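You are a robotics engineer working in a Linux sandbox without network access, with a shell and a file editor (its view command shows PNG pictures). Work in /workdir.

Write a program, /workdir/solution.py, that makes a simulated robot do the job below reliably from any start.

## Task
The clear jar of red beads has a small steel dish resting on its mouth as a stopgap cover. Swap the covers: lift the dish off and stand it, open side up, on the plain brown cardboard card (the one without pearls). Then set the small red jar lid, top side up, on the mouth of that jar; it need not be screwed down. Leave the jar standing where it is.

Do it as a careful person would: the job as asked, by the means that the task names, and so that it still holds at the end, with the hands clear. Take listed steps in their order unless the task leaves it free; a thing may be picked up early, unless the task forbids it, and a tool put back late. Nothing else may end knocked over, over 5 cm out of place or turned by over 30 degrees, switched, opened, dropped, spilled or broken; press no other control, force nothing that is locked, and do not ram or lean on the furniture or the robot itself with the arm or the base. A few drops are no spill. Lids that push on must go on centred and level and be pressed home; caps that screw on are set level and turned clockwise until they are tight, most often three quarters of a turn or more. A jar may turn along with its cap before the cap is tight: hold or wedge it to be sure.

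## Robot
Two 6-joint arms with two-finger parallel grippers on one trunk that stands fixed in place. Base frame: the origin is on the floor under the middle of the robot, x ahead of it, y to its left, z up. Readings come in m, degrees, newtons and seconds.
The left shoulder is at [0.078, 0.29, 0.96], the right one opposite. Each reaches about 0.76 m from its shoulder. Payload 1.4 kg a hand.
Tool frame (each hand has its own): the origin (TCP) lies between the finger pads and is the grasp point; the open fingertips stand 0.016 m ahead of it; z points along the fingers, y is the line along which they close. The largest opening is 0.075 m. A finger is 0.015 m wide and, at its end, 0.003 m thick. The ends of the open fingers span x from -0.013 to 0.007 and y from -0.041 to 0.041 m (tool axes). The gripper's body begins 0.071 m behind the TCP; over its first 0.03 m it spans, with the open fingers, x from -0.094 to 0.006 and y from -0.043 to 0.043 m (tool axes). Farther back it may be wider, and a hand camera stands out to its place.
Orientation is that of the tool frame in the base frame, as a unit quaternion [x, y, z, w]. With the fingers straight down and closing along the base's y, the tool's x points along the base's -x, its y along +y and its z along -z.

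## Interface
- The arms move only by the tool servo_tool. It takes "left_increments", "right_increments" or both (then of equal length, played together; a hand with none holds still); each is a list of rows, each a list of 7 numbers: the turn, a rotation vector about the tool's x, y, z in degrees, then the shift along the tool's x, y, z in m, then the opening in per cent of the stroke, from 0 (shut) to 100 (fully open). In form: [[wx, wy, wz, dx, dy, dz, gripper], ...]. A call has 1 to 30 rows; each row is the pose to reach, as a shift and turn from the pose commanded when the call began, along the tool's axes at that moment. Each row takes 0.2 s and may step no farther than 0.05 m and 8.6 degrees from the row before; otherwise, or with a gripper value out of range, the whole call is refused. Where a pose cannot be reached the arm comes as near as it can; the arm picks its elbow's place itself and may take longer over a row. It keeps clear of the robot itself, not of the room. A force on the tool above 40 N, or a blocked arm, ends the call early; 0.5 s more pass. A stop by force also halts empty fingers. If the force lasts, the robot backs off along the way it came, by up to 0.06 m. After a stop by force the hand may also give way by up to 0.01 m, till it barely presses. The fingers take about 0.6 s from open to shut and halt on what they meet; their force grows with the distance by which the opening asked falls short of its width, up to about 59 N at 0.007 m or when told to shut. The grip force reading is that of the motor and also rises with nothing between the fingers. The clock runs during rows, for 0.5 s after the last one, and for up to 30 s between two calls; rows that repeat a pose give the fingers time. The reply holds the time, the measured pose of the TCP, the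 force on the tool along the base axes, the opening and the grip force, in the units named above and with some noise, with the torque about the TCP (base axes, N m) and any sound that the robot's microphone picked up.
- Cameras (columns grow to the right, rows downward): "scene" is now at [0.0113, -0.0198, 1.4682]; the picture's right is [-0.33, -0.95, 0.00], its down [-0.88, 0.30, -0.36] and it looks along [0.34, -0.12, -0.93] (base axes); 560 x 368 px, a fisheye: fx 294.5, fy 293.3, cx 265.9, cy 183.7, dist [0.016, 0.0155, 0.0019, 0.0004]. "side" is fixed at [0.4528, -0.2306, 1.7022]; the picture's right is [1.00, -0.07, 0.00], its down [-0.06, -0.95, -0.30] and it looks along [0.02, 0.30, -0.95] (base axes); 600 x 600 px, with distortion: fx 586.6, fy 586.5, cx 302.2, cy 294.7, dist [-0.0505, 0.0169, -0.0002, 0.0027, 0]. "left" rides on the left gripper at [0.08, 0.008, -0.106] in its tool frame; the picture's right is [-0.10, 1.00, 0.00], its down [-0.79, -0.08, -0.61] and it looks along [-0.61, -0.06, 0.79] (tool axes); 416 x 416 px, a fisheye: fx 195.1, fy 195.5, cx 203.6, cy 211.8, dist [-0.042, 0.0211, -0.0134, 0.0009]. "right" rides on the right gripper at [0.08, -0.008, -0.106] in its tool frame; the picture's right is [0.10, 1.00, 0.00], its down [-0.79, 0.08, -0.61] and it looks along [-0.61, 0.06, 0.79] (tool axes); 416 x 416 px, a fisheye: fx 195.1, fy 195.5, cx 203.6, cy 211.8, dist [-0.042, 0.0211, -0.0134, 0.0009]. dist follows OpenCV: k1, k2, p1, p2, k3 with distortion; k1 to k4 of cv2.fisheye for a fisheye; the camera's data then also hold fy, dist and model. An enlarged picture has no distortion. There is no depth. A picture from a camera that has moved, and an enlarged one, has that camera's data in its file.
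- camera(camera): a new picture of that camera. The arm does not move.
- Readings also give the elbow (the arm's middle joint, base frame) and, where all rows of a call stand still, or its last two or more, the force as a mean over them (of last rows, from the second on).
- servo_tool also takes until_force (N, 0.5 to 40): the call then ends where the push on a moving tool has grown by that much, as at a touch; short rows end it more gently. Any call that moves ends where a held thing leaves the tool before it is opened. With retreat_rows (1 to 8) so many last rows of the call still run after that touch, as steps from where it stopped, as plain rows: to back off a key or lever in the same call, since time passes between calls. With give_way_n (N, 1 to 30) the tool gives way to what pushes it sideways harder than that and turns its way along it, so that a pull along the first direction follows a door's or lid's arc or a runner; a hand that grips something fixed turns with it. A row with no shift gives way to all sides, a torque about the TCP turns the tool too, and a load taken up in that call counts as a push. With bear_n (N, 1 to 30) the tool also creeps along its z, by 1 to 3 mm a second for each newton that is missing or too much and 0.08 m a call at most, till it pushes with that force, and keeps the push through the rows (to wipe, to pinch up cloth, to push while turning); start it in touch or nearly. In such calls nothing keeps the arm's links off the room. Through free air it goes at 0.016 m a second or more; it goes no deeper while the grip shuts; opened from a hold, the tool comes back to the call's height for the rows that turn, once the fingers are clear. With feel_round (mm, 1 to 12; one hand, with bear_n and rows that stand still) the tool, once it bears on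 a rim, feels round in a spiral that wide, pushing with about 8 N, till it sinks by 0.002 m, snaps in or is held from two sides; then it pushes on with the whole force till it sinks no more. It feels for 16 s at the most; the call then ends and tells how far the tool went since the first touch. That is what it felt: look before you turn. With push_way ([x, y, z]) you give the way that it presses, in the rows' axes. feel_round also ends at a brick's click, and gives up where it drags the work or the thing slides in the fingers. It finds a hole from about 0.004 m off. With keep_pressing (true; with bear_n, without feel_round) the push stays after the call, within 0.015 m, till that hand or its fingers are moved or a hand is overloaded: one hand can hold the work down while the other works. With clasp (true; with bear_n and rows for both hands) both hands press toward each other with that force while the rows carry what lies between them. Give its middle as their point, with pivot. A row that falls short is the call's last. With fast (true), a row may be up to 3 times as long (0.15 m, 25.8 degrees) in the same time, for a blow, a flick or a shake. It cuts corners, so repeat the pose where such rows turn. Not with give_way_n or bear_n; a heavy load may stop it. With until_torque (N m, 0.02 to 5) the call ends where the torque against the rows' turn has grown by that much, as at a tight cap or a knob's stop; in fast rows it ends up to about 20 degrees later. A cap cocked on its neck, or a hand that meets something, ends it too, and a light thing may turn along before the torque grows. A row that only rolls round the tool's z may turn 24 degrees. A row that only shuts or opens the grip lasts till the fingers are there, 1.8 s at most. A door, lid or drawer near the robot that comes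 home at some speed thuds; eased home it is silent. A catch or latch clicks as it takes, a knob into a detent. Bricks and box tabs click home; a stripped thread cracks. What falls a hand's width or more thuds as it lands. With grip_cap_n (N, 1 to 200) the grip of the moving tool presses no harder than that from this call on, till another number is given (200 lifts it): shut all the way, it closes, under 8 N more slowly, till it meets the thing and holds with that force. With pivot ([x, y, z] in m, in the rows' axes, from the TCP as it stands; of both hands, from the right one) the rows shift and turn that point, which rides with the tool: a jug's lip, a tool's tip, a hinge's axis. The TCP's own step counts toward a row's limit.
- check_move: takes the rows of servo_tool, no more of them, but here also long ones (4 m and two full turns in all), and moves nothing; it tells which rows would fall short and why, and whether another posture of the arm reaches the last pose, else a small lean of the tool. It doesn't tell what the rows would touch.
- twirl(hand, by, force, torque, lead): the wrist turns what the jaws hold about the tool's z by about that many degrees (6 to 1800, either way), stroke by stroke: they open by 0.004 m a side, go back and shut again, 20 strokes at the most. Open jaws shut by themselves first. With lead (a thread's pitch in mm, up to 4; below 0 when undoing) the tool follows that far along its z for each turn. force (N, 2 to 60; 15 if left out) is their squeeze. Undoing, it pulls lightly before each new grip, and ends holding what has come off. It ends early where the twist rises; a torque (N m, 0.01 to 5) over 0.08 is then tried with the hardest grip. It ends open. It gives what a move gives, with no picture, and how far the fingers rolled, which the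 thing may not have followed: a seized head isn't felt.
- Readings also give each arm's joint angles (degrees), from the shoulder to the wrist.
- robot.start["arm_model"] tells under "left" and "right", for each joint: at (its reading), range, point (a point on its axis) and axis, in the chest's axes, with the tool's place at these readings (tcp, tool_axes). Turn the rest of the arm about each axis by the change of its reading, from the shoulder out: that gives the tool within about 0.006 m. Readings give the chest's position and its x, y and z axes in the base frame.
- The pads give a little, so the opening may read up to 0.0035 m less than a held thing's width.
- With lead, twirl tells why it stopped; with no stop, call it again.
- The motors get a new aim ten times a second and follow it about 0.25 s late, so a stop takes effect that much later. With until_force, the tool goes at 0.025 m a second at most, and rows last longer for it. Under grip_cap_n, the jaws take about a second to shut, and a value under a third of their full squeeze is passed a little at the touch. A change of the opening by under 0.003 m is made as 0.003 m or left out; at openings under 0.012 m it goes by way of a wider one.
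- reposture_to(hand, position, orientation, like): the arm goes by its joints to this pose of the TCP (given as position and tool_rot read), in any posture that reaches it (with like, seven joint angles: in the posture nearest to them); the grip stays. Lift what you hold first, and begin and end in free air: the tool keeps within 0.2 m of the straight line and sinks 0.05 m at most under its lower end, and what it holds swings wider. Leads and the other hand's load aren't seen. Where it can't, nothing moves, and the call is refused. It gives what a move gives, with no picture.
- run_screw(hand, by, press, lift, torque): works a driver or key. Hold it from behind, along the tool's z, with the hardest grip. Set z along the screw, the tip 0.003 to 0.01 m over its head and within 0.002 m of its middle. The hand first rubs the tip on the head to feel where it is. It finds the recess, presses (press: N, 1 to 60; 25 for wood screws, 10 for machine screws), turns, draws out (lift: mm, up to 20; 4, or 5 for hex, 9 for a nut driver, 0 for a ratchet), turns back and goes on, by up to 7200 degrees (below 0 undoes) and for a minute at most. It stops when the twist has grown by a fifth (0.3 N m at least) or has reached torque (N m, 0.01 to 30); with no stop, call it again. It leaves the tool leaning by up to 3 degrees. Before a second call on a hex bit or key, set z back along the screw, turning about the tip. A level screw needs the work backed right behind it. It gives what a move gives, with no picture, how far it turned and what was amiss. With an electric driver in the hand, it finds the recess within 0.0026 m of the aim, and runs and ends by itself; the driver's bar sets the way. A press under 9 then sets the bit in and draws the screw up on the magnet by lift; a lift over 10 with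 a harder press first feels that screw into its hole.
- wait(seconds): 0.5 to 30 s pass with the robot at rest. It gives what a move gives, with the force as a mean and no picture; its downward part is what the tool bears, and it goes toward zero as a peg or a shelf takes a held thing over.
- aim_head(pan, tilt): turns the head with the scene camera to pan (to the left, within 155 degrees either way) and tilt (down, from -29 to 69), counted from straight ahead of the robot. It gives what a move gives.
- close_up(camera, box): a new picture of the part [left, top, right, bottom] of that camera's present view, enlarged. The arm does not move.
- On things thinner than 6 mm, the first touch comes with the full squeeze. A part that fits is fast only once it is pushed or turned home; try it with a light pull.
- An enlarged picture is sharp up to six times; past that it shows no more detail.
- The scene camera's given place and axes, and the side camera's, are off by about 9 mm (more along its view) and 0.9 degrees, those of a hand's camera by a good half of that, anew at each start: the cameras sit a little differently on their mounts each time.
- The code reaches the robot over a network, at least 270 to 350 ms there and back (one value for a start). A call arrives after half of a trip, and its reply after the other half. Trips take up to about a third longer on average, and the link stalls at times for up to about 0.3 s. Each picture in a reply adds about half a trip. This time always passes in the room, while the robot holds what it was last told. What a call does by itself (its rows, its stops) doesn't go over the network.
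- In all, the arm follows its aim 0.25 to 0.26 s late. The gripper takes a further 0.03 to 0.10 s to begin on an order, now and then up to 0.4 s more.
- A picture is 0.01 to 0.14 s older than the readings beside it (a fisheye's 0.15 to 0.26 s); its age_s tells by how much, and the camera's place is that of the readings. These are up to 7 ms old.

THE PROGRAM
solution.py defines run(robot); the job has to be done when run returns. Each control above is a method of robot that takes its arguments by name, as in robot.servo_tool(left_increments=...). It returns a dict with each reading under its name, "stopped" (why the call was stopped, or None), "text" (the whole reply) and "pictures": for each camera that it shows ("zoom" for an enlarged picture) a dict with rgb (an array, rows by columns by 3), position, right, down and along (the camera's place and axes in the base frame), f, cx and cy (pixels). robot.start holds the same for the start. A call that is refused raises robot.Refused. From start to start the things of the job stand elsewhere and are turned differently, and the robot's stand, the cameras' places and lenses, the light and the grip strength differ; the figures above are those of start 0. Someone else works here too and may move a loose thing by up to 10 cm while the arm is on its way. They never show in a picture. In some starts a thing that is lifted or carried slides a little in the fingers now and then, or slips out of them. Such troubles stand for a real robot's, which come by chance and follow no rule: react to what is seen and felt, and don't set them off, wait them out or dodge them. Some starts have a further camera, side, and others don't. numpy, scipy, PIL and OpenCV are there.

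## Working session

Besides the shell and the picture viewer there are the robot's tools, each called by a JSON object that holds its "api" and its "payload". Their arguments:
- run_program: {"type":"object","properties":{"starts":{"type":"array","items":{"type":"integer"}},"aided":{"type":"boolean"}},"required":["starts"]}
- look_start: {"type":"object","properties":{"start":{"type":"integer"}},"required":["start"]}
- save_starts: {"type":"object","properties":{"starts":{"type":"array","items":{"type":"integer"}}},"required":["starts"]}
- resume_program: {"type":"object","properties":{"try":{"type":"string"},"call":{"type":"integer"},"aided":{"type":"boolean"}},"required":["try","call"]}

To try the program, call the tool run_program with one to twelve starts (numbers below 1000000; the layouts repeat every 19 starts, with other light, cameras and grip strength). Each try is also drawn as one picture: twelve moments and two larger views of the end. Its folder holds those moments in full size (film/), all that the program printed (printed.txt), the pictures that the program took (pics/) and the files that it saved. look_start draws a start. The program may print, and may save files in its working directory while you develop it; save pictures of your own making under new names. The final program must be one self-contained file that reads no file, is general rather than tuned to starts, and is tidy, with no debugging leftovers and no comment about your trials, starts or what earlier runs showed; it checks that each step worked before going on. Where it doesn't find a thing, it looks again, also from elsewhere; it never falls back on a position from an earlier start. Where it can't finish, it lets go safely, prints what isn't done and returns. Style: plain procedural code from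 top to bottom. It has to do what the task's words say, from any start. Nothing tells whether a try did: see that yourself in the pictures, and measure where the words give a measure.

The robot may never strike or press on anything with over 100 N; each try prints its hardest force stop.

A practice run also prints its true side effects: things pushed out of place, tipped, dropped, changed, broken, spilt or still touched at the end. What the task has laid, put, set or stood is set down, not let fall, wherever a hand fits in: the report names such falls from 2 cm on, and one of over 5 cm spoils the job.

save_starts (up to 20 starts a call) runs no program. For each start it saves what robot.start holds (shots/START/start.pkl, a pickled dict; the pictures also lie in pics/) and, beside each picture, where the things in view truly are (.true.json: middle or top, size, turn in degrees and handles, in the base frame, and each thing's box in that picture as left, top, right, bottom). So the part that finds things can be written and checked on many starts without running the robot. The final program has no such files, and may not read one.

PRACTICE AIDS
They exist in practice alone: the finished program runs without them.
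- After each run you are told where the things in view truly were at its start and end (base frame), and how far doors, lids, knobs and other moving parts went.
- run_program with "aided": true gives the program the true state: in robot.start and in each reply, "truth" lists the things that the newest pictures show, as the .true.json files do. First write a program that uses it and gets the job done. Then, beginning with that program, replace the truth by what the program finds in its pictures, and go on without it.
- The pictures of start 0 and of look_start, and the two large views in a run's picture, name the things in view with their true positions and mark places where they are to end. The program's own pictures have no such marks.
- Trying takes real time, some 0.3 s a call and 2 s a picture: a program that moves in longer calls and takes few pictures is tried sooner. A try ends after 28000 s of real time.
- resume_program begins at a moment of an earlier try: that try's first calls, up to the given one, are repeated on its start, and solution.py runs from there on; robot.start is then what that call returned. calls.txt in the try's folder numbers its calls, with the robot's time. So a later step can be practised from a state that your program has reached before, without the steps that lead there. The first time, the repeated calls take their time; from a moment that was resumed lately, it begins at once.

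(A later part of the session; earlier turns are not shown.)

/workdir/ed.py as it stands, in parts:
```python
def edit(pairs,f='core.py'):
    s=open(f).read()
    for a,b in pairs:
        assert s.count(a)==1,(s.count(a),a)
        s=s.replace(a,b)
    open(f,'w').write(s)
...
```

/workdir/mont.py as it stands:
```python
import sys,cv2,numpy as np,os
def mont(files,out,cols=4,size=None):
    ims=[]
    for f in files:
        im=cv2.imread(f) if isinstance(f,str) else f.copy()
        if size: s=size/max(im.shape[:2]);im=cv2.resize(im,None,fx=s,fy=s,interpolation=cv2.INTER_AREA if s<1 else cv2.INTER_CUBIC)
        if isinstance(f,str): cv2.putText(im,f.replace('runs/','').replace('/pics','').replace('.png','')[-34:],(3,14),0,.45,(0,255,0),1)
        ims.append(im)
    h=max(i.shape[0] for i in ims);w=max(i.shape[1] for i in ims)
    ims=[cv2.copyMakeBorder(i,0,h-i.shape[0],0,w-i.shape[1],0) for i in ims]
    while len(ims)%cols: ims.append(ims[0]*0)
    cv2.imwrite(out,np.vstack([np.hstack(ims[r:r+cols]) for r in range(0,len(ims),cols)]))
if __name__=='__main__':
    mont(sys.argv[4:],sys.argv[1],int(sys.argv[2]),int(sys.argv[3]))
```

```bash
cd /workdir && wc -l core.py && cat core.py
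```

```text
784 core.py
"""Swaps the covers of the bead jar: the steel dish goes on the plain card, the red lid on the jar.

The head camera finds the things. The hand cameras then guide each grasp and each setting down, by
fitting the things' known outlines to enlarged pictures. A pose is a pair (place, axes).
"""
from types import SimpleNamespace

import cv2
import numpy as np
from scipy.spatial import ConvexHull
from scipy.spatial.transform import Rotation

UP = np.array([0.0, 0.0, 1.0])
LEVEL = np.eye(3)
TABLE = 0.76
MOUTH = TABLE + 0.088
TRAVEL_HEIGHT = 0.96

# Round things as (radius, height) pairs: dish and lid from their foot, the jar's collar from its mouth.
DISH = [(0.027, 0), (0.0355, 0.009), (0.0388, 0.013), (0.0405, 0.018), (0.0448, 0.035)]
LID = [(0.0227, 0), (0.023, 0.0005), (0.023, 0.012), (0.0222, 0.013)]
COLLAR = [(0.02275, -0.0148), (0.02275, -0.013)]
NECK_RADIUS = 0.020
CARD = np.array([0.10, 0.06])
SIZE = {'dish': 0.05, 'lid': 0.026, 'jar': 0.03, 'card': 0.06}
GRIP_WIDTH = {'dish': (0.0005, 0.012), 'lid': (0.036, 0.048)}
HOOK_TILT = 6

# The hand as balls (x, y, z, radius) in the tool frame: camera, its line of sight, fingers, body.
HAND = np.array([[0.08, 0, -0.106, 0.028], [0.053, 0, -0.065, 0.022], [0.027, 0, -0.025, 0.02],
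                 [0, 0.04, 0.005, 0.012], [0, -0.04, 0.005, 0.012], [-0.02, 0.045, -0.035, 0.025],
                 [-0.02, -0.045, -0.035, 0.025], [-0.045, 0, -0.086, 0.055], [-0.044, 0, -0.15, 0.045]])


class Setback(Exception):
    """A step did not work out; the robot has to look again."""


# ---------------------------------------------------------------- geometry

def unit(v):
    return v / (np.linalg.norm(v, axis=-1, keepdims=True) + 1e-12)


def turn(axis, degrees):
    return Rotation.from_euler(axis, degrees, degrees=True).as_matrix()


def turn_vector(axes):
    return Rotation.from_matrix(axes).as_rotvec(degrees=True)


def upright(axis, yaw):
    """Axes with the given z whose x heads along the yaw."""
    left = unit(np.cross(axis, turn('z', yaw)[:, 0]))
    return np.c_[np.cross(left, axis), left, axis]


def angle_between(a, b):
    return np.degrees(np.arccos(np.clip(a @ b, -1, 1)))


def apart(a, b):
    return np.linalg.norm((a - b)[..., :2], axis=-1)


def compose(pose, local):
    return pose[0] + pose[1] @ local[0], pose[1] @ local[1]


def relative(pose, other):
    """The other pose in the frame of the first."""
    return pose[1].T @ (other[0] - pose[0]), pose[1].T @ other[1]


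def raised(pose, height):
    return pose[0] + height * pose[1][:, 2], pose[1]


def grid(centre, half, step):
    marks = np.arange(-half, half + step / 2, step)
    return centre + np.stack(np.meshgrid(marks, marks, [0]), -1).reshape(-1, 3)


# ---------------------------------------------------------------- outlines
# An outline has a row for each edge point: its place and direction in the thing's own frame, and
# the side on which the thing's colour is stronger (1 left, -1 right, 0 not known).

def line(start, end, count, side=1):
    steps = (np.arange(count)[:, None] + 0.5) / count
    return np.c_[start + steps * (end - start), np.tile([*unit(end - start), side], (count, 1))]


def arc(radius, height, first, last, count, side=1):
    angles = first + (last - first) * (np.arange(count) + 0.5) / count
    cos, sin, one = np.cos(angles), np.sin(angles), np.ones(count)
    return np.c_[radius * cos, radius * sin, height * one, -sin, cos, 0 * one, side * one]


def silhouette(profile, eye, count, side=1):
    """Outline of a round, convex thing as seen from the eye."""
    points = np.vstack([arc(radius, height, 0, 2 * np.pi, 120)[:, :3] for radius, height in profile])
    ahead = unit(-eye)
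    right = unit(np.cross(ahead, [1e-3, 2e-3, 1]))
    flat = (points - eye) @ np.c_[right, np.cross(right, ahead)] / ((points - eye) @ ahead)[:, None]
    ring = ConvexHull(flat).vertices
    ring = np.r_[ring, ring[0]]
    way = np.r_[0, np.cumsum(np.linalg.norm(np.diff(flat[ring], axis=0), axis=1))]
    marks = np.linspace(0, way[-1], count, endpoint=False)
    piece = np.searchsorted(way, marks, 'right') - 1
    start, span = points[ring[piece]], np.diff(points[ring], axis=0)[piece]
    share = (marks - way[piece]) / np.diff(way)[piece]
    return np.c_[start + share[:, None] * span, unit(span), np.full(count, side)]


def outline_of(kind, eye):
    if kind == 'lid':
        return silhouette(LID, eye, 100)
    if kind == 'jar':
        near = np.arctan2(eye[1], eye[0])
        return np.r_[silhouette(COLLAR, eye, 80), arc(NECK_RADIUS, COLLAR[1][1], near - 1.2, near + 1.2, 18, -1),
                     arc(NECK_RADIUS, COLLAR[0][1], near + 1.9, near + 4.4, 18, -1)]
    if kind == 'dish':
        wall = silhouette(DISH, eye, 70, 0)
        if eye[2] < DISH[-1][1]:
            return wall
        return np.r_[arc(*DISH[-1], 0, 2 * np.pi, 70, 0), wall[wall[:, 2] < DISH[-1][1] - 0.002]]
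    if kind == 'card':
        corners = np.array([[1, 1, 0], [-1, 1, 0], [-1, -1, 0], [1, -1, 0]]) * [*CARD / 2, 0]
        return np.vstack([line(corners[i], corners[(i + 1) % 4], 14) for i in range(4)])
    finger = np.array([[0.005, 0.0438, -0.004], [0.005, 0.0403, 0.016], [0.005, 0.0375, 0.016],
                       [-0.0054, 0.0375, 0.016], [-0.0152, 0.0375, 0.006]])
    return np.vstack([line(finger[i] * [1, side, 1], finger[i + 1] * [1, side, 1], count, -side * (i < 2))
                      for side in (1, -1) for i, count in enumerate((14, 3, 8, 10))])


# ---------------------------------------------------------------- pictures

def project(view, points):
    """Pixels of base-frame points in a fisheye or an enlarged picture."""
    d = (points - view['position']) @ np.c_[view['right'], view['down'], view['along']]
    if view.get('model') == 'fisheye':
        off_axis = np.hypot(d[..., 0], d[..., 1]) + 1e-12
        angle = np.minimum(np.arctan2(off_axis, d[..., 2]), 1.5)
        scale = angle * np.polyval([*view['dist'][::-1], 1], angle ** 2) / off_axis
    else:
        scale = 1 / np.maximum(d[..., 2], 1e-3)
    return d[..., :2] * scale[..., None] * [view['f'], view.get('fy', view['f'])] + [view['cx'], view['cy']]


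def inside(view, pixels):
    return np.all((pixels > 3) & (pixels < np.array(view['rgb'].shape[1::-1]) - 4), axis=-1)


def sample(image, pixels):
    return cv2.remap(image, pixels.astype(np.float32), None, cv2.INTER_LINEAR, borderMode=cv2.BORDER_REPLICATE)


def tint(view, kind):
    """What sets this kind of thing off from the table: its red, its tan or its brightness."""
    rgb = cv2.GaussianBlur(view['rgb'].astype(np.float32), (0, 0), 0.7)
    if kind in ('dish', 'fingers'):
        return 0.5 * np.log(rgb.mean(2) + 20)
    light = rgb.reshape(-1, 3)[::7]
    light = light[light[:, 2] >= np.median(light[:, 2])]
    red, green, blue = np.moveaxis(rgb / np.median((light + 1) / (light[:, 1:2] + 1), axis=0), 2, 0)
    if kind == 'card':
        return 1.5 * np.clip((red - blue) / (red + blue + 15), 0, 0.3)
    return np.clip((red - np.maximum(green, blue)) / (red + green + 15), 0, 0.35)


def trace(view, outline, places, axes):
    """Pixels of an outline and their normals, which point to its left, at one or many places."""
    points = places[..., None, :] + outline[:, :3] @ axes.T
    pixels = project(view, points)
    along = unit(project(view, points + 1e-4 * outline[:, 3:6] @ axes.T) - pixels)
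    return pixels, along[..., ::-1] * [1, -1]


def hide(view, kind, pose):
    """Notes in the view what part of the picture a thing covers."""
    pixels, _ = trace(view, outline_of(kind, (view['position'] - pose[0]) @ pose[1]), *pose)
    mask = np.zeros(view['rgb'].shape[:2], np.uint8)
    cv2.fillConvexPoly(mask, cv2.convexHull(np.clip(pixels, -3000, 3000).astype(np.int32)), 255)
    view['hidden'] = cv2.dilate(mask, np.ones((9, 9), np.uint8))


def visible(view, pixels):
    if 'hidden' not in view:
        return inside(view, pixels)
    return inside(view, pixels) & (sample(view['hidden'], pixels) == 0)


def candidates(view, kind, places, turns, blur, count, spacing):
    """The poses, out of many, at which the picture's edges best agree with the thing's outline."""
    slope = np.dstack(np.gradient(cv2.GaussianBlur(tint(view, kind), (0, 0), blur))[::-1]) * blur
    slope /= np.sqrt((slope ** 2).sum(2, keepdims=True) + 0.012 ** 2)
    scores = np.zeros((len(turns), len(places)))
    for row, axes in zip(scores, turns):
        for first in range(0, len(places), 2000):
            some = places[first:first + 2000]
            outline = outline_of(kind, (view['position'] - some.mean(0)) @ axes)[::2]
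            pixels, normals = trace(view, outline, some, axes)
            edge = sample(slope, pixels)
            across = (edge * normals).sum(-1)
            agree = np.where(across * outline[:, 6] < 0, -across ** 2, 2 * across ** 2 - (edge ** 2).sum(-1))
            row[first:first + 2000] = (np.maximum(agree, -0.2) * visible(view, pixels)).mean(1)
    poses = []
    while len(poses) < count and scores.size and scores.max() > 0.05:
        row, column = np.unravel_index(np.argmax(scores), scores.shape)
        poses.append((places[column], turns[row]))
        scores[:, np.linalg.norm(places - places[column], axis=1) < spacing] = 0
    return poses


def nearest_edges(strength, offsets, reach):
    """For each rung of samples across an outline, the offset and the strength of its best edge."""
    middle = strength[:, 1:-1]
    peaks = middle * (middle >= strength[:, :-2]) * (middle > strength[:, 2:])
    best = np.argmax(peaks * np.exp(-(offsets[1:-1] / reach) ** 2), axis=1)
    rows = np.arange(len(strength))
    before, peak, after = (strength[rows, best + i] for i in range(3))
    between = np.clip((after - before) / np.maximum(2 * peak - before - after, 1e-9), -1, 1)
    return offsets[best + 1] + 0.25 * between, peaks[rows, best]


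def refine(view, kind, pose, lean):
    """Draws the outline onto the nearest edges. Gives the pose and the share of it that is seen."""
    colour = tint(view, kind)
    rgb = cv2.GaussianBlur(np.sqrt(view['rgb'].astype(np.float32) / 255), (0, 0), 0.7)
    grain = np.median(np.linalg.norm(np.gradient(rgb, axis=1), axis=2)) / 2
    prior = np.diag(np.r_[50, 50, 50, 1 / np.radians([lean, lean, 30 if kind == 'card' else lean])])
    place, axes = pose
    for reach in (9, 7, 5, 4, 3, 2.5, 2, 2):
        outline = outline_of(kind, (view['position'] - place) @ axes)
        pixels, normals = trace(view, outline, place, axes)
        offsets = np.arange(-reach - 1, reach + 1.1, 0.5)
        rungs = pixels[:, None] + offsets[:, None] * normals[:, None]
        if reach > 3:
            strength = np.gradient(sample(colour, rungs), 0.5, axis=1)
            strength = np.where(outline[:, 6:] == 0, np.abs(strength), strength * outline[:, 6:])
        else:
            strength = np.linalg.norm(np.gradient(sample(rgb, rungs), 0.5, axis=1), axis=2) / 2
        miss, peak = nearest_edges(strength, offsets, reach)
        shown = visible(view, pixels[None])[0]
        trust = shown * np.clip(peak / 0.015, 0, 1) / (0.6 * reach)
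        levers = outline[:, :3] @ axes.T
        shifts = np.stack([((project(view, place + levers + 1e-5 * way) - pixels) * normals).sum(1) * 1e5
                           for way in LEVEL], 1)
        effect = np.c_[shifts, np.cross(levers, shifts)]
        drift = np.r_[place - pose[0], np.radians(turn_vector(axes @ pose[1].T))]
        change = np.zeros(6)
        for _ in range(4):
            weight = trust / (1 + ((miss - effect @ change) / (0.3 * reach)) ** 2)
            change = np.linalg.lstsq(np.r_[effect * weight[:, None], prior],
                                     np.r_[miss * weight, -prior @ drift], rcond=None)[0]
        place, axes = place + change[:3], Rotation.from_rotvec(change[3:]).as_matrix() @ axes
    edges, along = pixels + miss[:, None] * normals, normals[:, ::-1] * [1, -1]
    ends = sample(rgb, np.stack([edges - 1.5 * along, edges + 1.5 * along]))
    clean = peak > np.maximum(2 * grain, 2 * np.linalg.norm(ends[1] - ends[0], axis=1) / 6)
    seen = shown & clean & (np.abs(miss - effect @ change) < 1.2)
    return (place, axes), seen.sum() / max(shown.sum(), 0.4 * len(outline))


def colour_fits(view, kind, pose):
    """Whether lid and collar are red, and the card is tan, at least where there is no glare."""
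    rings = {'lid': [(0.018, 0.013), (0.018, 0.004)], 'card': [(0.025, 0)], 'jar': [(0.0215, -0.014)]}
    if kind not in rings:
        return True
    points = np.vstack([arc(radius, height, 0, 2 * np.pi, 24)[:, :3] for radius, height in rings[kind]])
    pixels = project(view, pose[0] + points @ pose[1].T)[None]
    return np.percentile(sample(tint(view, kind), pixels), 75) > 0.08


def fit(view, kind, guess, reach, lean=6, turns=None):
    """The thing's pose within reach of a guess, and the share of its outline that is seen."""
    sight = guess[0] - view['position']
    right = unit(np.cross(sight, view['down']))
    scale = np.linalg.norm(project(view, guess[0] + 0.001 * right) - project(view, guess[0])) / 0.001
    step = max(3 / scale, reach / 16)
    layers = int(reach / (0.03 * np.linalg.norm(sight)))
    places = np.vstack([grid(UP * reach * i / max(layers, 1), reach, step) for i in range(-layers, layers + 1)])
    places = guess[0] + places @ np.array([right, unit(np.cross(sight, right)), unit(sight)])
    best = guess, 0
    for start in candidates(view, kind, places, turns or [guess[1]], max(1.5, 0.55 * step * scale), 3, 0.008):
        pose, share = refine(view, kind, start, lean)
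        if share > best[1]:
            best = pose, share
        if best[1] > (0.9 if kind == 'fingers' else 0.75):
            break
    return best


def enlarge(robot, name, camera, centre, radius):
    """An enlarged picture of the ball round the centre."""
    sight = centre - camera['position']
    right = unit(np.cross(sight, camera['down']))
    ring = arc(radius, 0, 0, 2 * np.pi, 24)[:, :2] @ np.array([right, unit(np.cross(sight, right))])
    pixels = project(camera, centre + ring)
    size = np.array(camera['rgb'].shape[1::-1])
    low, high = np.clip(pixels.min(0), 0, size - 30), np.clip(pixels.max(0), 30, size)
    box = [int(v) for v in (*low, *np.maximum(high, low + 30))]
    return robot.close_up(camera=name, box=box)['pictures']['zoom']


def hunt(wide, close_view, kind, places):
    """Looks for a thing among many places of a wide picture and checks the best ones from close by."""
    turns = [turn('z', yaw) for yaw in range(0, 180, 10)] if kind == 'card' else [LEVEL]
    pixels = project(wide, places + 0.004 * UP)
    likely = inside(wide, pixels)
    if kind in ('card', 'lid'):
        columns, rows = pixels[likely].astype(int).T
        likely[likely] = cv2.blur(tint(wide, kind), (5, 5))[rows, columns] > 0.1
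    best = None, 0.6
    for start in candidates(wide, kind, places[likely], turns, 1.6, 5, 0.04):
        view = close_view(start[0], SIZE[kind] + 0.035)
< truncated lines 319-437 >
...  arm.camera_error, arm.calibration = arm.camera_error + relative(arm.pose, pose)[0], share


def sight(arm, kind, guess, reach):
    """The pose of a thing that should be within reach of the guess, or None."""
    view = look(arm, guess[0] + (0.02 * UP if kind == 'dish' else 0), SIZE[kind] + reach + 0.005)
    if arm.load:
        hide(view, arm.load, load_pose(arm))
    pose, share = fit(view, kind, guess, reach)
    return pose if share > 0.5 else None


def load_pose(arm):
    return compose(arm.pose, arm.grip)


def check_load(arm, view=None):
    """Measures anew how the load sits in the fingers. Gives whether it was seen."""
    guess = load_pose(arm)
    if view is None:
        view = look(arm, raised(guess, SIZE[arm.load] / 3)[0], SIZE[arm.load] + 0.018)
    pose, share = fit(view, arm.load, guess, 0.003)
    if share < 0.65:
        turns = [guess[1] @ turn('xy', [x, y]) for x in (-6, 0, 6) for y in range(-24, 25, 6)]
        pose, share = max((pose, share), fit(view, arm.load, guess, 0.014, turns=turns), key=lambda found: found[1])
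    if share > 0.5:
        arm.grip = relative(arm.pose, pose)
    return share > 0.5


def find_target(arm, kind, guess):
    """Finds the card or the jar with the loaded hand's camera, also if it has been moved."""
    pose = sight(arm, kind, guess, 0.04)
    if pose is None:
        wide = hand_view(arm, arm.robot.camera(camera=arm.name)['pictures'][arm.name])
        places = np.vstack([grid(guess[0] + height * UP, 0.14, 0.003) for height in (-0.015, 0, 0.015)])
        pose = hunt(wide, lambda centre, radius: look(arm, centre, radius), kind, places)
    if pose is None:
        pose = survey(arm.robot, kind, [TABLE if kind == 'card' else MOUTH])
    return pose


# ---------------------------------------------------------------- choosing a way to hold

def hand_axes(tilt, lean=0):
    """The fingers point down, tilted forward and leaned sideways by so many degrees."""
    return turn('x', lean) @ turn('y', -tilt) @ np.diag([-1.0, 1, -1])


def dish_grip(tilt, side):
    """The dish's pose in the tool frame when its wall is pinched on the left (1) or right (-1)."""
    axes = hand_axes(tilt, -14 * side)
    return relative((np.array([0, 0.0425 * side, 0.026]) - 0.008 * axes[:, 2], axes), (np.zeros(3), LEVEL))


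def lid_grip(tilt):
    """The lid's pose in the tool frame when it is held across its ribbed side."""
    axes = hand_axes(tilt)
    return relative((0.011 * UP - 0.009 * axes[:, 2], axes), (np.zeros(3), LEVEL))


def tool_pose(grip, pose):
    """Where the tool is when the thing that it holds in this grip has the pose."""
    axes = pose[1] @ grip[1].T
    return pose[0] - axes @ grip[0], axes


def joints(arm, pose):
    """The arm's angles at a tool pose: shoulder, elbow (below 0 out of reach), wrist's nod, swing and roll."""
    place, axes = pose
    upper, fore = 0.2637, 0.2523
    wrist = place - axes @ [0.044, 0, 0.166] - arm.base
    outward = unit(wrist * [1, 1, 0])
    sideways = np.cross(UP, outward)
    pitch = np.arctan2(axes[:, 2] @ outward, -axes[2, 2])
    far, high = wrist @ outward - 0.074 * np.sin(pitch) - 0.02, wrist[2] + 0.074 * np.cos(pitch)
    stretch = (far ** 2 + high ** 2 - upper ** 2 - fore ** 2) / (2 * upper * fore)
    elbow = np.arccos(max(stretch, -1)) if stretch < 1 else 1 - stretch
    shoulder = np.arctan2(far, high) - np.arctan2(fore * np.sin(elbow), upper + fore * np.cos(elbow))
    swing = np.arcsin(axes[:, 2] @ sideways)
    roll = angle_between(unit(sideways - np.sin(swing) * axes[:, 2]), axes[:, 1])
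    return (*np.degrees([shoulder, elbow, np.pi - pitch - shoulder - elbow, swing]), roll)


def ease(arm, pose):
    """How far the arm's joints keep from their limits at a tool pose; below 0 it can't be held."""
    shoulder, elbow, nod, swing, roll = joints(arm, pose)
    return min(elbow - 12, 2 * (160 - elbow), 2 * (88 - abs(nod)), 2 * (70 - abs(swing)), 118 - roll, 2 * (shoulder + 60))


def clearance(pose, obstacles):
    """Room between the hand and the robot's trunk, the table or things given as (top middle, radius)."""
    balls, radii = pose[0] + HAND[:, :3] @ pose[1].T, HAND[:, 3]
    rooms = [np.maximum(apart(balls, top) - radius, balls[:, 2] - top[2]) - radii for top, radius in obstacles]
    return min(np.min([balls[:, 0] - radii - 0.12, *rooms]), 4 * (balls[0, 2] - TABLE - 0.025))


def best_yaw(arm, grip, place, obstacles):
    """The best heading at which to take or put a thing in this grip, after its rating; below 0 won't do."""
    heading = np.degrees(np.arctan2(*(place - arm.base)[1::-1]))
    ratings = []
    for change in range(-80, 81, 10):
        pose = tool_pose(grip, (place, turn('z', heading + change)))
        rating = min(40, ease(arm, pose), ease(arm, (pose[0] + 0.06 * UP, pose[1])), 1200 * clearance(pose, obstacles))
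        ratings.append((rating - 0.15 * abs(change) * (rating > 0), heading + change))
    return max(ratings)


def hooked(grip):
    """The grip with which a level lid stands for one that hangs lower on the robot's side."""
    return grip[0], grip[1] @ turn('y', HOOK_TILT)


# ---------------------------------------------------------------- handling

def pick(arm, kind, place, grip, yaw):
    """Comes down on a thing under the hand camera's guidance, grips it and lifts it."""
    pose = place, turn('z', yaw)
    travel(arm, tool_pose(grip, raised(pose, 0.06)))
    if arm.calibration < 0.9:
        calibrate(arm)
    if not arm.calibration:
        raise Setback(f'the {arm.name} camera does not show the fingertips')
    pose = sight(arm, kind, pose, 0.04)
    opening = 50 if kind == 'dish' else 100
    for height in (0.045, 0.025, 0.012, 0.004, 0, 0, 0, 0, 0):
        if pose is None:
            raise Setback(f'the {kind} is not where it was')
        pose = pose[0], upright(pose[1][:, 2], yaw)
        goal = tool_pose(grip, raised(pose, height))
        shift = goal[0] - arm.pose[0]
        if height <= 0.004 and apart(goal[0], arm.pose[0]) < 0.002 and -0.002 < shift[2] - height < 0.003:
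            break
        if height < 0.02 and apart(goal[0], arm.pose[0]) > 0.008:
            shift[2] = 0
        steer(arm, shift, goal[1] if height > 0.02 else None, opening=opening)
        pose = sight(arm, kind, pose, 0.01)
    if pose is None or np.linalg.norm(tool_pose(grip, pose)[0] - arm.pose[0]) > 0.006:
        raise Setback(f'the hand does not get to the {kind}')
    move(arm, arm.aim, opening=0, hold=4, grip_cap_n=200 if kind == 'dish' else 30)
    if not GRIP_WIDTH[kind][0] < arm.gap < GRIP_WIDTH[kind][1]:
        move(arm, arm.aim, opening=opening, hold=2)
        raise Setback(f'the fingers missed the {kind}')
    arm.load, arm.grip = kind, relative(arm.pose, pose)
    rise(arm, 0.05)


def release(arm):
    """Opens the fingers round the load and lifts them clear. Gives the pose in which the load is seen."""
    kind, pose, arm.load = arm.load, load_pose(arm), None
    move(arm, (arm.aim[0] + 0.006 * UP, arm.aim[1]), opening=45 if kind == 'dish' else 90, hold=3)
    rise(arm, 0.06)
    move(arm, arm.aim, opening=100)
    return sight(arm, kind, (pose[0], upright(UP, 0)), 0.015)


def lower_to_touch(arm):
    """Goes down in small steps until the load rests on something."""
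    stalls = 0
    for _ in range(20):
        before = arm.pose[0][2]
        steer(arm, -0.004 * UP)
        stalls = stalls + 1 if before - arm.pose[0][2] < 0.0012 else 0
        if stalls == 2:
            return


def stand_on_card(arm, card, obstacles):
    """Carries the dish over the card, centres it there, sets it down and checks how it stands."""
    for _ in range(4):
        _, yaw = best_yaw(arm, arm.grip, card[0], obstacles)
        hover = tool_pose(arm.grip, (card[0] + 0.09 * UP, turn('z', yaw)))
        travel(arm, hover, max(hover[0][2], arm.aim[0][2]), pace=0.02)
        check_load(arm)
        expected, card = card, find_target(arm, 'card', card)
        if apart(expected[0], card[0]) < 0.035:
            break
    for height in (0.05, 0.025, 0.012, 0.005):
        goal = tool_pose(arm.grip, (raised(card, height)[0], upright(card[1][:, 2], yaw)))
        level = height > 0.02 and ease(arm, goal) > 5 and clearance(goal, obstacles) > 0
        shift = goal[0] - arm.pose[0] if level else raised(card, height)[0] - load_pose(arm)[0]
        steer(arm, shift, goal[1] if level else None)
        if height > 0.02:
            check_load(arm)
            card = sight(arm, 'card', card, 0.01)
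            if card is None:
                raise Setback('the card is not where it was')
    lower_to_touch(arm)
    dish = release(arm)
    if dish is None or apart(dish[0], card[0]) > 0.015 or angle_between(dish[1][:, 2], card[1][:, 2]) > 12:
        raise Setback('the dish does not stand in the middle of the card')


def lid_and_jar(arm, jar):
    """Measures the held lid and the jar in one picture. Gives the jar and the lid's foot in its frame."""
    lid = load_pose(arm)
    low, high = jar[0] - 0.014 * UP, lid[0] + 0.008 * UP
    view = look(arm, (low + high) / 2, np.linalg.norm(high - low) / 2 + 0.027)
    if not check_load(arm, view):
        raise Setback('the lid is not to be seen in the fingers')
    hide(view, 'lid', load_pose(arm))
    jar, share = fit(view, 'jar', jar, 0.006, lean=3)
    if share < 0.5:
        raise Setback('the jar is not where it was')
    return jar, relative(jar, load_pose(arm))[0]


def hook_lid_on(arm, jar):
    """One try to bring the lid down over the neck. Gives the jar and whether the lid is seated.

    The lid hangs a little lower on the robot's side and is kept short of the jar until that side is
    below the mouth. It then moves forward, so that the neck centres it, and on down to its seat.
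    """
    stalls, last_height = 0, 1
    for _ in range(30):
        jar, offset = lid_and_jar(arm, jar)
        height = offset[2]
        stalls = stalls + 1 if height < 0.004 and last_height - height < 0.0006 else 0
        last_height = height
        if height < -0.004 or (stalls >= 1 and height < -0.003):
            return jar, np.linalg.norm(offset[:2]) < 0.004
        if stalls >= 3 or (height < 0.003 and (offset[0] > 0.002 or abs(offset[1]) > 0.0025)):
            break
        wanted = np.array([-0.002 if height > 0.001 else 0.0, 0, height - np.clip(0.4 * height, 0.003, 0.01)])
        shift = (wanted - offset) * [0.8, 1, 1]
        if 0.003 < height < 0.008 and np.linalg.norm(shift[:2]) > 0.002:
            shift[2] = -0.001
        if height < -0.003:
            shift[:2] = 0
        axes = tool_pose(hooked(arm.grip), jar)[1]
        if height > 0.012:
            steer(arm, tool_pose(hooked(arm.grip), (jar[0] + jar[1] @ wanted, jar[1]))[0] - arm.pose[0], axes)
        else:
            steer(arm, jar[1] @ shift, pace=0.003)
    return jar, False


def set_on_jar(arm, place, obstacles):
    """Carries the lid over the jar, seats it on the neck, lets go and checks how it sits."""
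    for _ in range(4):
        _, yaw = best_yaw(arm, hooked(arm.grip), place, obstacles)
        hover = tool_pose(hooked(arm.grip), (place + 0.05 * UP, turn('z', yaw)))
        travel(arm, hover, hover[0][2], pace=0.02)
        check_load(arm)
        expected, jar = place, find_target(arm, 'jar', (place, LEVEL))
        place = jar[0]
        if apart(expected, place) < 0.035:
            break
    jar = place, upright(jar[1][:, 2], yaw)
    for _ in range(6):
        jar, seated = hook_lid_on(arm, jar)
        if seated:
            break
        rise(arm, 0.04)
    else:
        raise Setback('the lid does not go onto the neck')
    lid = release(arm)
    if lid is None or np.linalg.norm(lid[0] - jar[0]) > 0.015 or angle_between(lid[1][:, 2], jar[1][:, 2]) > 8:
        raise Setback('the lid does not sit level on the jar')


def put_aside(arm, place, obstacles):
    """Sets the load down on the table."""
    _, yaw = best_yaw(arm, arm.grip, place, obstacles)
    travel(arm, tool_pose(arm.grip, (place + 0.025 * UP, turn('z', yaw))), MOUTH + 0.08, pace=0.015)
    lower_to_touch(arm)
    release(arm)


# ---------------------------------------------------------------- the job

def move_dish(robot, arms):
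    dish = survey(robot, 'dish', [MOUTH, TABLE])[0]
    jar = dish if dish[2] > TABLE else survey(robot, 'jar', [MOUTH])[0]
    card = survey(robot, 'card', [TABLE])
    obstacles = [(jar, 0.03)]
    plans = []
    for arm in arms:
        for tilt in range(15, 46, 5):
            for side in (1, -1):
                grip = dish_grip(tilt, side)
                take, yaw = best_yaw(arm, grip, dish, [] if dish is jar else obstacles)
                put, _ = best_yaw(arm, grip, card[0], obstacles)
                plans.append((min(take, put) - 0.4 * abs(tilt - 25) + 0.1 * (take + put), arm, grip, yaw))
    _, arm, grip, yaw = max(plans, key=lambda plan: plan[0])
    arm.fallback = card[0], obstacles
    pick(arm, 'dish', dish, grip, yaw)
    if dish is not jar:
        rise(arm, 0.1)
    stand_on_card(arm, card, obstacles)
    return card[0]


def move_lid(robot, arms, dish):
    jar = survey(robot, 'jar', [MOUTH])[0]
    lid = survey(robot, 'lid', [TABLE])[0]
    obstacles = [(jar, 0.03), (dish + 0.04 * UP, 0.05)]
    plans = []
    for arm in arms:
        for tilt in range(20, 48, 3):
            grip = lid_grip(tilt)
            take, yaw = best_yaw(arm, grip, lid, obstacles)
            put, _ = best_yaw(arm, hooked(grip), jar, [])
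            plans.append((min(take, put) - 0.3 * abs(tilt - 29) + 0.1 * put, arm, grip, yaw))
    _, arm, grip, yaw = max(plans, key=lambda plan: plan[0])
    arm.fallback = lid, obstacles
    pick(arm, 'lid', lid, grip, yaw)
    set_on_jar(arm, jar, [])
    return jar


def clear_hands(arms):
    """Sets down what a hand still holds and takes the hands out of the way."""
    for arm in arms:
        for _ in range(3):
            try:
                if arm.load:
                    put_aside(arm, *arm.fallback)
                park(arm)
                break
            except (Setback, arm.robot.Refused) as trouble:
                print(trouble)


def attempt(robot, arms, step, *known):
    """Tries a step until it works. Gives its result, or None."""
    result = None
    for _ in range(5):
        try:
            result = step(robot, arms, *known)
        except (Setback, robot.Refused) as trouble:
            print(trouble)
        clear_hands(arms)
        if result is not None:
            break
    return result


def run(robot):
    arms = [new_arm(robot, 'left'), new_arm(robot, 'right')]
    for arm in arms:
        calibrate(arm)
    clear_hands(arms)
    dish = attempt(robot, arms, move_dish)
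    if dish is None:
        print('Not done: the dish is not on the card, and the lid is not on the jar.')
    elif attempt(robot, arms, move_lid, dish) is None:
        print('Not done: the dish is on the card, but the lid is not on the jar.')
    else:
        print('Done: the dish stands on the card and the lid sits on the jar.')
```

```bash
cd /workdir && cat tail.py && cat ed.py && cat show.py && ls runs
```

```text
# ---- development wrapper
import pickle, sys, traceback
np.set_printoptions(precision=1, suppress=True, linewidth=170)
_F = open('notes.txt', 'w'); _LOG = []; _T = {}; _N = [0]
def note(*a): print(_N[0], *a, file=_F, flush=True)
class _Robot:
    def __init__(s, r): s._r = r; s.start = r.start; s.Refused = r.Refused
    def __getattr__(s, n):
        def call(**k):
            r = getattr(s._r, n)(**k); _N[0] += 1
            for t in r.get('truth', []): _T[t['name']] = t
            if r.get('stopped'): note('STOP', r['text'][:300])
            return r
        return call
_fit, _move, _lj, _run, _survey, _pick, _cand = fit, move, lid_and_jar, run, survey, pick, candidates
_NAME = {'lid': ('jar lid', -.0065), 'jar': ('red bead jar', .044), 'dish': ('steel dish', -.0175), 'card': ('plain winding card', .001)}
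def fit(view, kind, guess, reach, **k):
    pose, share = _fit(view, kind, guess, reach, **k)
    who = sys._getframe(1).f_code.co_name + '<' + sys._getframe(2).f_code.co_name
    t = _T.get(_NAME.get(kind, (0,))[0])
    note('fit', len(_LOG), who, kind, 'share %.2f' % share, 'at', pose[0] * 1000, 'moved', (pose[0] - guess[0]) * 1000, 'tilt', np.degrees(pose[1][:2, 2]),
         *(('err', (pose[0] - t['centre'] - _NAME[kind][1] * UP) * 1000, t.get('tilt')) if t else ()))
    _LOG.append(dict(call=_N[0], who=who, view=dict(view), kind=kind, guess=guess, reach=reach, k=k, pose=pose, share=share, truth=t))
    return pose, share
def candidates(view, kind, places, turns, blur, count, spacing):
    out = _cand(view, kind, places, turns, blur, count, spacing)
    if sys._getframe(1).f_code.co_name == 'hunt':
        note('hunt', len(_LOG), kind, [p[0] * 1000 for p in out])
        _LOG.append(dict(call=_N[0], who='wide', view=dict(view), kind=kind, pose=out[0] if out else None, share=0))
    return out
def move(arm, pose, **k):
    before = arm.pose[0]
    try: _move(arm, pose, **k)
    finally: note('  move', sys._getframe(1).f_code.co_name, arm.name[0], 'at', arm.pose[0] * 1000, 'by', (arm.pose[0] - before) * 1000, 'lead', (arm.aim[0] - arm.pose[0]) * 1000, 'gap %.1f' % (arm.gap * 1000))
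def lid_and_jar(arm, jar):
    jar, off = _lj(arm, jar)
    note('OFFSET', off * 1000, 'lid tilt', np.degrees(relative(jar, load_pose(arm))[1][:2, 2]), 'jar', np.degrees(jar[1][:2, 2]), 'grip', arm.grip[0] * 1000)
    return jar, off
def pick(arm, kind, place, grip, yaw):
    note('PICK', kind, arm.name, place * 1000, 'yaw %.0f tilt %.0f' % (yaw, angle_between(grip[1][2], -UP)), 'grip', grip[0] * 1000, 'ease %.0f' % ease(arm, tool_pose(grip, (place, turn('z', yaw)))))
    _pick(arm, kind, place, grip, yaw)
    note('PICKED', arm.grip[0] * 1000)
_print = print
def print(*a, **k):
    if 'file' not in k: note('PRINT', *a); _print(_N[0], *a)
    else: _print(*a, **k)
def run(robot):
    try: _run(_Robot(robot))
    except Exception: print(traceback.format_exc())
    finally: pickle.dump(_LOG, open('fits.pkl', 'wb'))
def edit(pairs,f='core.py'):
    s=open(f).read()
    for a,b in pairs:
        assert s.count(a)==1,(s.count(a),a)
        s=s.replace(a,b)
    open(f,'w').write(s)
def func(name,new,f='core.py'):
    s=open(f).read();a=s.index('\ndef '+name+'(')+1;b=s.find('\n\n\n',a)
    if b<0: b=len(s)
    open(f,'w').write(s[:a]+new.strip('\n')+s[b:] if new else s[:a]+s[b+3:])
import sys,pickle,re,glob,numpy as np,cv2
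from core import *
from mont import mont
def load(run): return pickle.load(open(glob.glob('runs/'+run)[0]+'/fits.pkl','rb'))
def draw(e,text,S=1):
    v=e['view'];im=cv2.resize(v['rgb'][:,:,::-1],None,fx=S,fy=S,interpolation=cv2.INTER_CUBIC)
    if e['pose'] is not None:
        px,_=trace(v,outline_of(e['kind'],(v['position']-e['pose'][0])@e['pose'][1]),*e['pose'])
        for a in px:
            if np.abs(a).max()<3000: cv2.circle(im,tuple(int(x) for x in ((a+.5)*S-.5)*16),18,(0,255,0) if e['share']>.5 else (255,0,255),-1,cv2.LINE_AA,4)
    cv2.putText(im,text,(3,18),0,.6,(255,255,0),2);return im
if __name__=='__main__':
    ims=[]
    for spec in sys.argv[3:]:
        run,sel=spec.split(':');L=load(run)
        for i,e in enumerate(L):
            if (re.fullmatch(r'[\d,-]+',sel) and any(int(r.split('-')[0])<=i<=int(r.split('-')[-1]) for r in sel.split(','))) or re.search(sel,e['who']+' '+e['kind']):
                ims.append(draw(e,'%s #%d %s %.2f'%(run.split('start')[-1],i,e['kind'],e['share'])))
    mont(ims,'pics/m.png',int(sys.argv[1]),int(sys.argv[2]));print(len(ims))
002_start4
003_start1
004_start4
005_start4
006_start13
007_start13
008_start13
008_start2
008_start7
008_start9
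009_start2
009_start9
010_start0
010_start10
010_start13
010_start18
010_start6
010_start7
011_start13
```

```bash
cd /workdir && sed -n 312,442p core.py
```

```text
        columns, rows = pixels[likely].astype(int).T
        likely[likely] = cv2.blur(tint(wide, kind), (5, 5))[rows, columns] > 0.1
    best = None, 0.6
    for start in candidates(wide, kind, places[likely], turns, 1.6, 5, 0.04):
        view = close_view(start[0], SIZE[kind] + 0.035)
        pose, share = fit(view, kind, start, 0.02, lean=3)
        if share > best[1] and colour_fits(view, kind, pose):
            best = pose, share
        if best[1] > 0.75:
            break
    return best[0]


def survey(robot, kind, heights):
    """Finds a thing with the head camera, looking round if need be. It stands at one of the heights."""
    for pan, tilt in ((3, 58), (-25, 52), (30, 60)):
        robot.aim_head(pan=pan, tilt=tilt)
        camera = robot.camera(camera='scene')['pictures']['scene']
        wide = enlarge(robot, 'scene', camera, camera['position'] + camera['along'], 0.46)
        places = np.vstack([grid(np.array([0.5, 0, height]), 0.5, 0.004) for height in heights])
        pose = hunt(wide, lambda centre, radius: enlarge(robot, 'scene', camera, centre, radius), kind,
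                    places[(places[:, 0] > 0.15) & (places[:, 0] < 0.85)])
        if pose is not None:
            height = min(heights, key=lambda h: abs(h - pose[0][2]))
            sight = pose[0] - camera['position']
            place = pose[0] + sight * (height - pose[0][2]) / sight[2]
            return place, upright(UP, np.degrees(np.arctan2(pose[1][1, 0], pose[1][0, 0])))
    raise Setback(f'the {kind} is not to be seen')


# ---------------------------------------------------------------- moving an arm

def read(arm, reply):
    arm.pose = np.array(reply[arm.name + '_position']), Rotation.from_quat(reply[arm.name + '_tool_rot']).as_matrix()
    arm.gap = reply[arm.name + '_finger_gap']


def new_arm(robot, name):
    side = 1 if name == 'left' else -1
    arm = SimpleNamespace(robot=robot, name=name, side=side, base=np.array([0.06, 0.3 * side, 0.96]), opening=100,
                          camera=robot.start['pictures'][name], camera_error=np.zeros(3), calibration=0,
                          load=None, grip=None)
    read(arm, robot.start)
    arm.aim = arm.pose
    camera = arm.camera
    arm.mount = relative(arm.pose, (camera['position'], np.c_[camera['right'], camera['down'], camera['along']]))
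    return arm


def move(arm, pose, opening=None, pace=0.03, hold=0, **options):
    """Commands a straight move to the pose, or as near as the arm reaches, at `pace` metres a row."""
    for _ in range(40):
        if joints(arm, pose)[1] > 8:
            break
        pose = pose[0] - 0.003 * unit((pose[0] - arm.base) * [1, 1, 0]), pose[1]
    shift, twist = relative(arm.aim, pose)
    twist = turn_vector(twist)
    if opening is not None:
        arm.opening = opening
    count = int(np.clip(np.ceil(max(np.linalg.norm(shift) / pace, np.linalg.norm(twist) / 7)), 1, 30 - hold))
    shares = np.minimum(np.arange(1, count + hold + 1) / count, 1)
    rows = [[*(twist * share), *(shift * share), arm.opening] for share in shares]
    reply = arm.robot.servo_tool(**{arm.name + '_increments': rows}, **options)
    read(arm, reply)
    arm.aim = arm.pose if reply['stopped'] or 'out of reach' in reply['text'] else pose
    if arm.load and arm.gap < GRIP_WIDTH[arm.load][0]:
        lost, arm.load = arm.load, None
        raise Setback(f'the {lost} slipped out of the fingers')
    if reply['stopped']:
        raise Setback(f'the {arm.name} arm stopped: {reply["stopped"]}')


def steer(arm, shift, axes=None, **options):
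    """Corrects the tool by a measured shift, and towards new axes, allowing for the joints' friction."""
    lead = arm.aim[0] - arm.pose[0]
    if np.linalg.norm(lead) > 0.028:
        raise Setback(f'the {arm.name} hand is held up by something')
    sideways = unit(np.cross(UP, arm.pose[0] - arm.base))
    aim_axes = arm.aim[1] if axes is None else axes @ arm.pose[1].T @ arm.aim[1]
    move(arm, (arm.aim[0] + shift - 0.4 * (lead @ sideways) * sideways, aim_axes), **{'pace': 0.006, **options})


def rise(arm, height, **options):
    move(arm, (arm.pose[0] + height * UP, arm.aim[1]), **{'pace': 0.012, **options})


def travel(arm, pose, height=TRAVEL_HEIGHT, pace=0.03):
    """Goes up to the height, across and down to the pose, and comes to rest there."""
    if arm.pose[0][2] < height - 0.02:
        rise(arm, height - arm.pose[0][2], pace=pace)
    if pose[0][2] < height:
        move(arm, (np.r_[pose[0][:2], height], pose[1]), pace=pace)
        pace = 0.015
    move(arm, pose, pace=pace, hold=2)


def park(arm):
    if arm.opening < 100:
        rise(arm, 0.04)
        move(arm, arm.aim, opening=100)
    travel(arm, (np.array([0.22, 0.42 * arm.side, 1.03]), turn('z', 30 * arm.side) @ hand_axes(10)))


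# ---------------------------------------------------------------- looking with a hand

def hand_view(arm, picture):
    """A hand camera's picture with the camera's place put right. The tool's pose is taken from it, too."""
    axes = np.c_[picture['right'], picture['down'], picture['along']] @ arm.mount[1].T
    arm.pose = picture['position'] - axes @ arm.mount[0], axes
    return dict(picture, position=picture['position'] - axes @ arm.camera_error)


def look(arm, centre, radius):
    place, axes = compose(arm.pose, (arm.mount[0] - arm.camera_error, arm.mount[1]))
    camera = dict(arm.camera, position=place, right=axes[:, 0], down=axes[:, 1], along=axes[:, 2])
    return hand_view(arm, enlarge(arm.robot, arm.name, camera, centre, radius))


def calibrate(arm):
    """Finds how far the hand camera sits off its given place, from the tips of the open fingers."""
    view = look(arm, raised(arm.pose, 0.01)[0], 0.062)
    pose, share = fit(view, 'fingers', arm.pose, 0.02, lean=0.5)
    if share > max(0.7, arm.calibration):
        arm.camera_error, arm.calibration = arm.camera_error + relative(arm.pose, pose)[0], share


def sight(arm, kind, guess, reach):
    """The pose of a thing that should be within reach of the guess, or None."""
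    view = look(arm, guess[0] + (0.02 * UP if kind == 'dish' else 0), SIZE[kind] + reach + 0.005)
    if arm.load:
        hide(view, arm.load, load_pose(arm))
```

```bash
cd /workdir && python - <<'E'
from ed import *
edit([("LID = [(0.0227, 0), (0.023, 0.0005), (0.023, 0.012), (0.0222, 0.013)]","LID = [(0.0226, 0), (0.0229, 0.0008), (0.0229, 0.0113), (0.0226, 0.0123), (0.0218, 0.013)]"),
("load=None, grip=None)","load=None, grip=None, fallback=None)")])
E
cat core.py tail.py > solution.py
```

```text
(no output)
```

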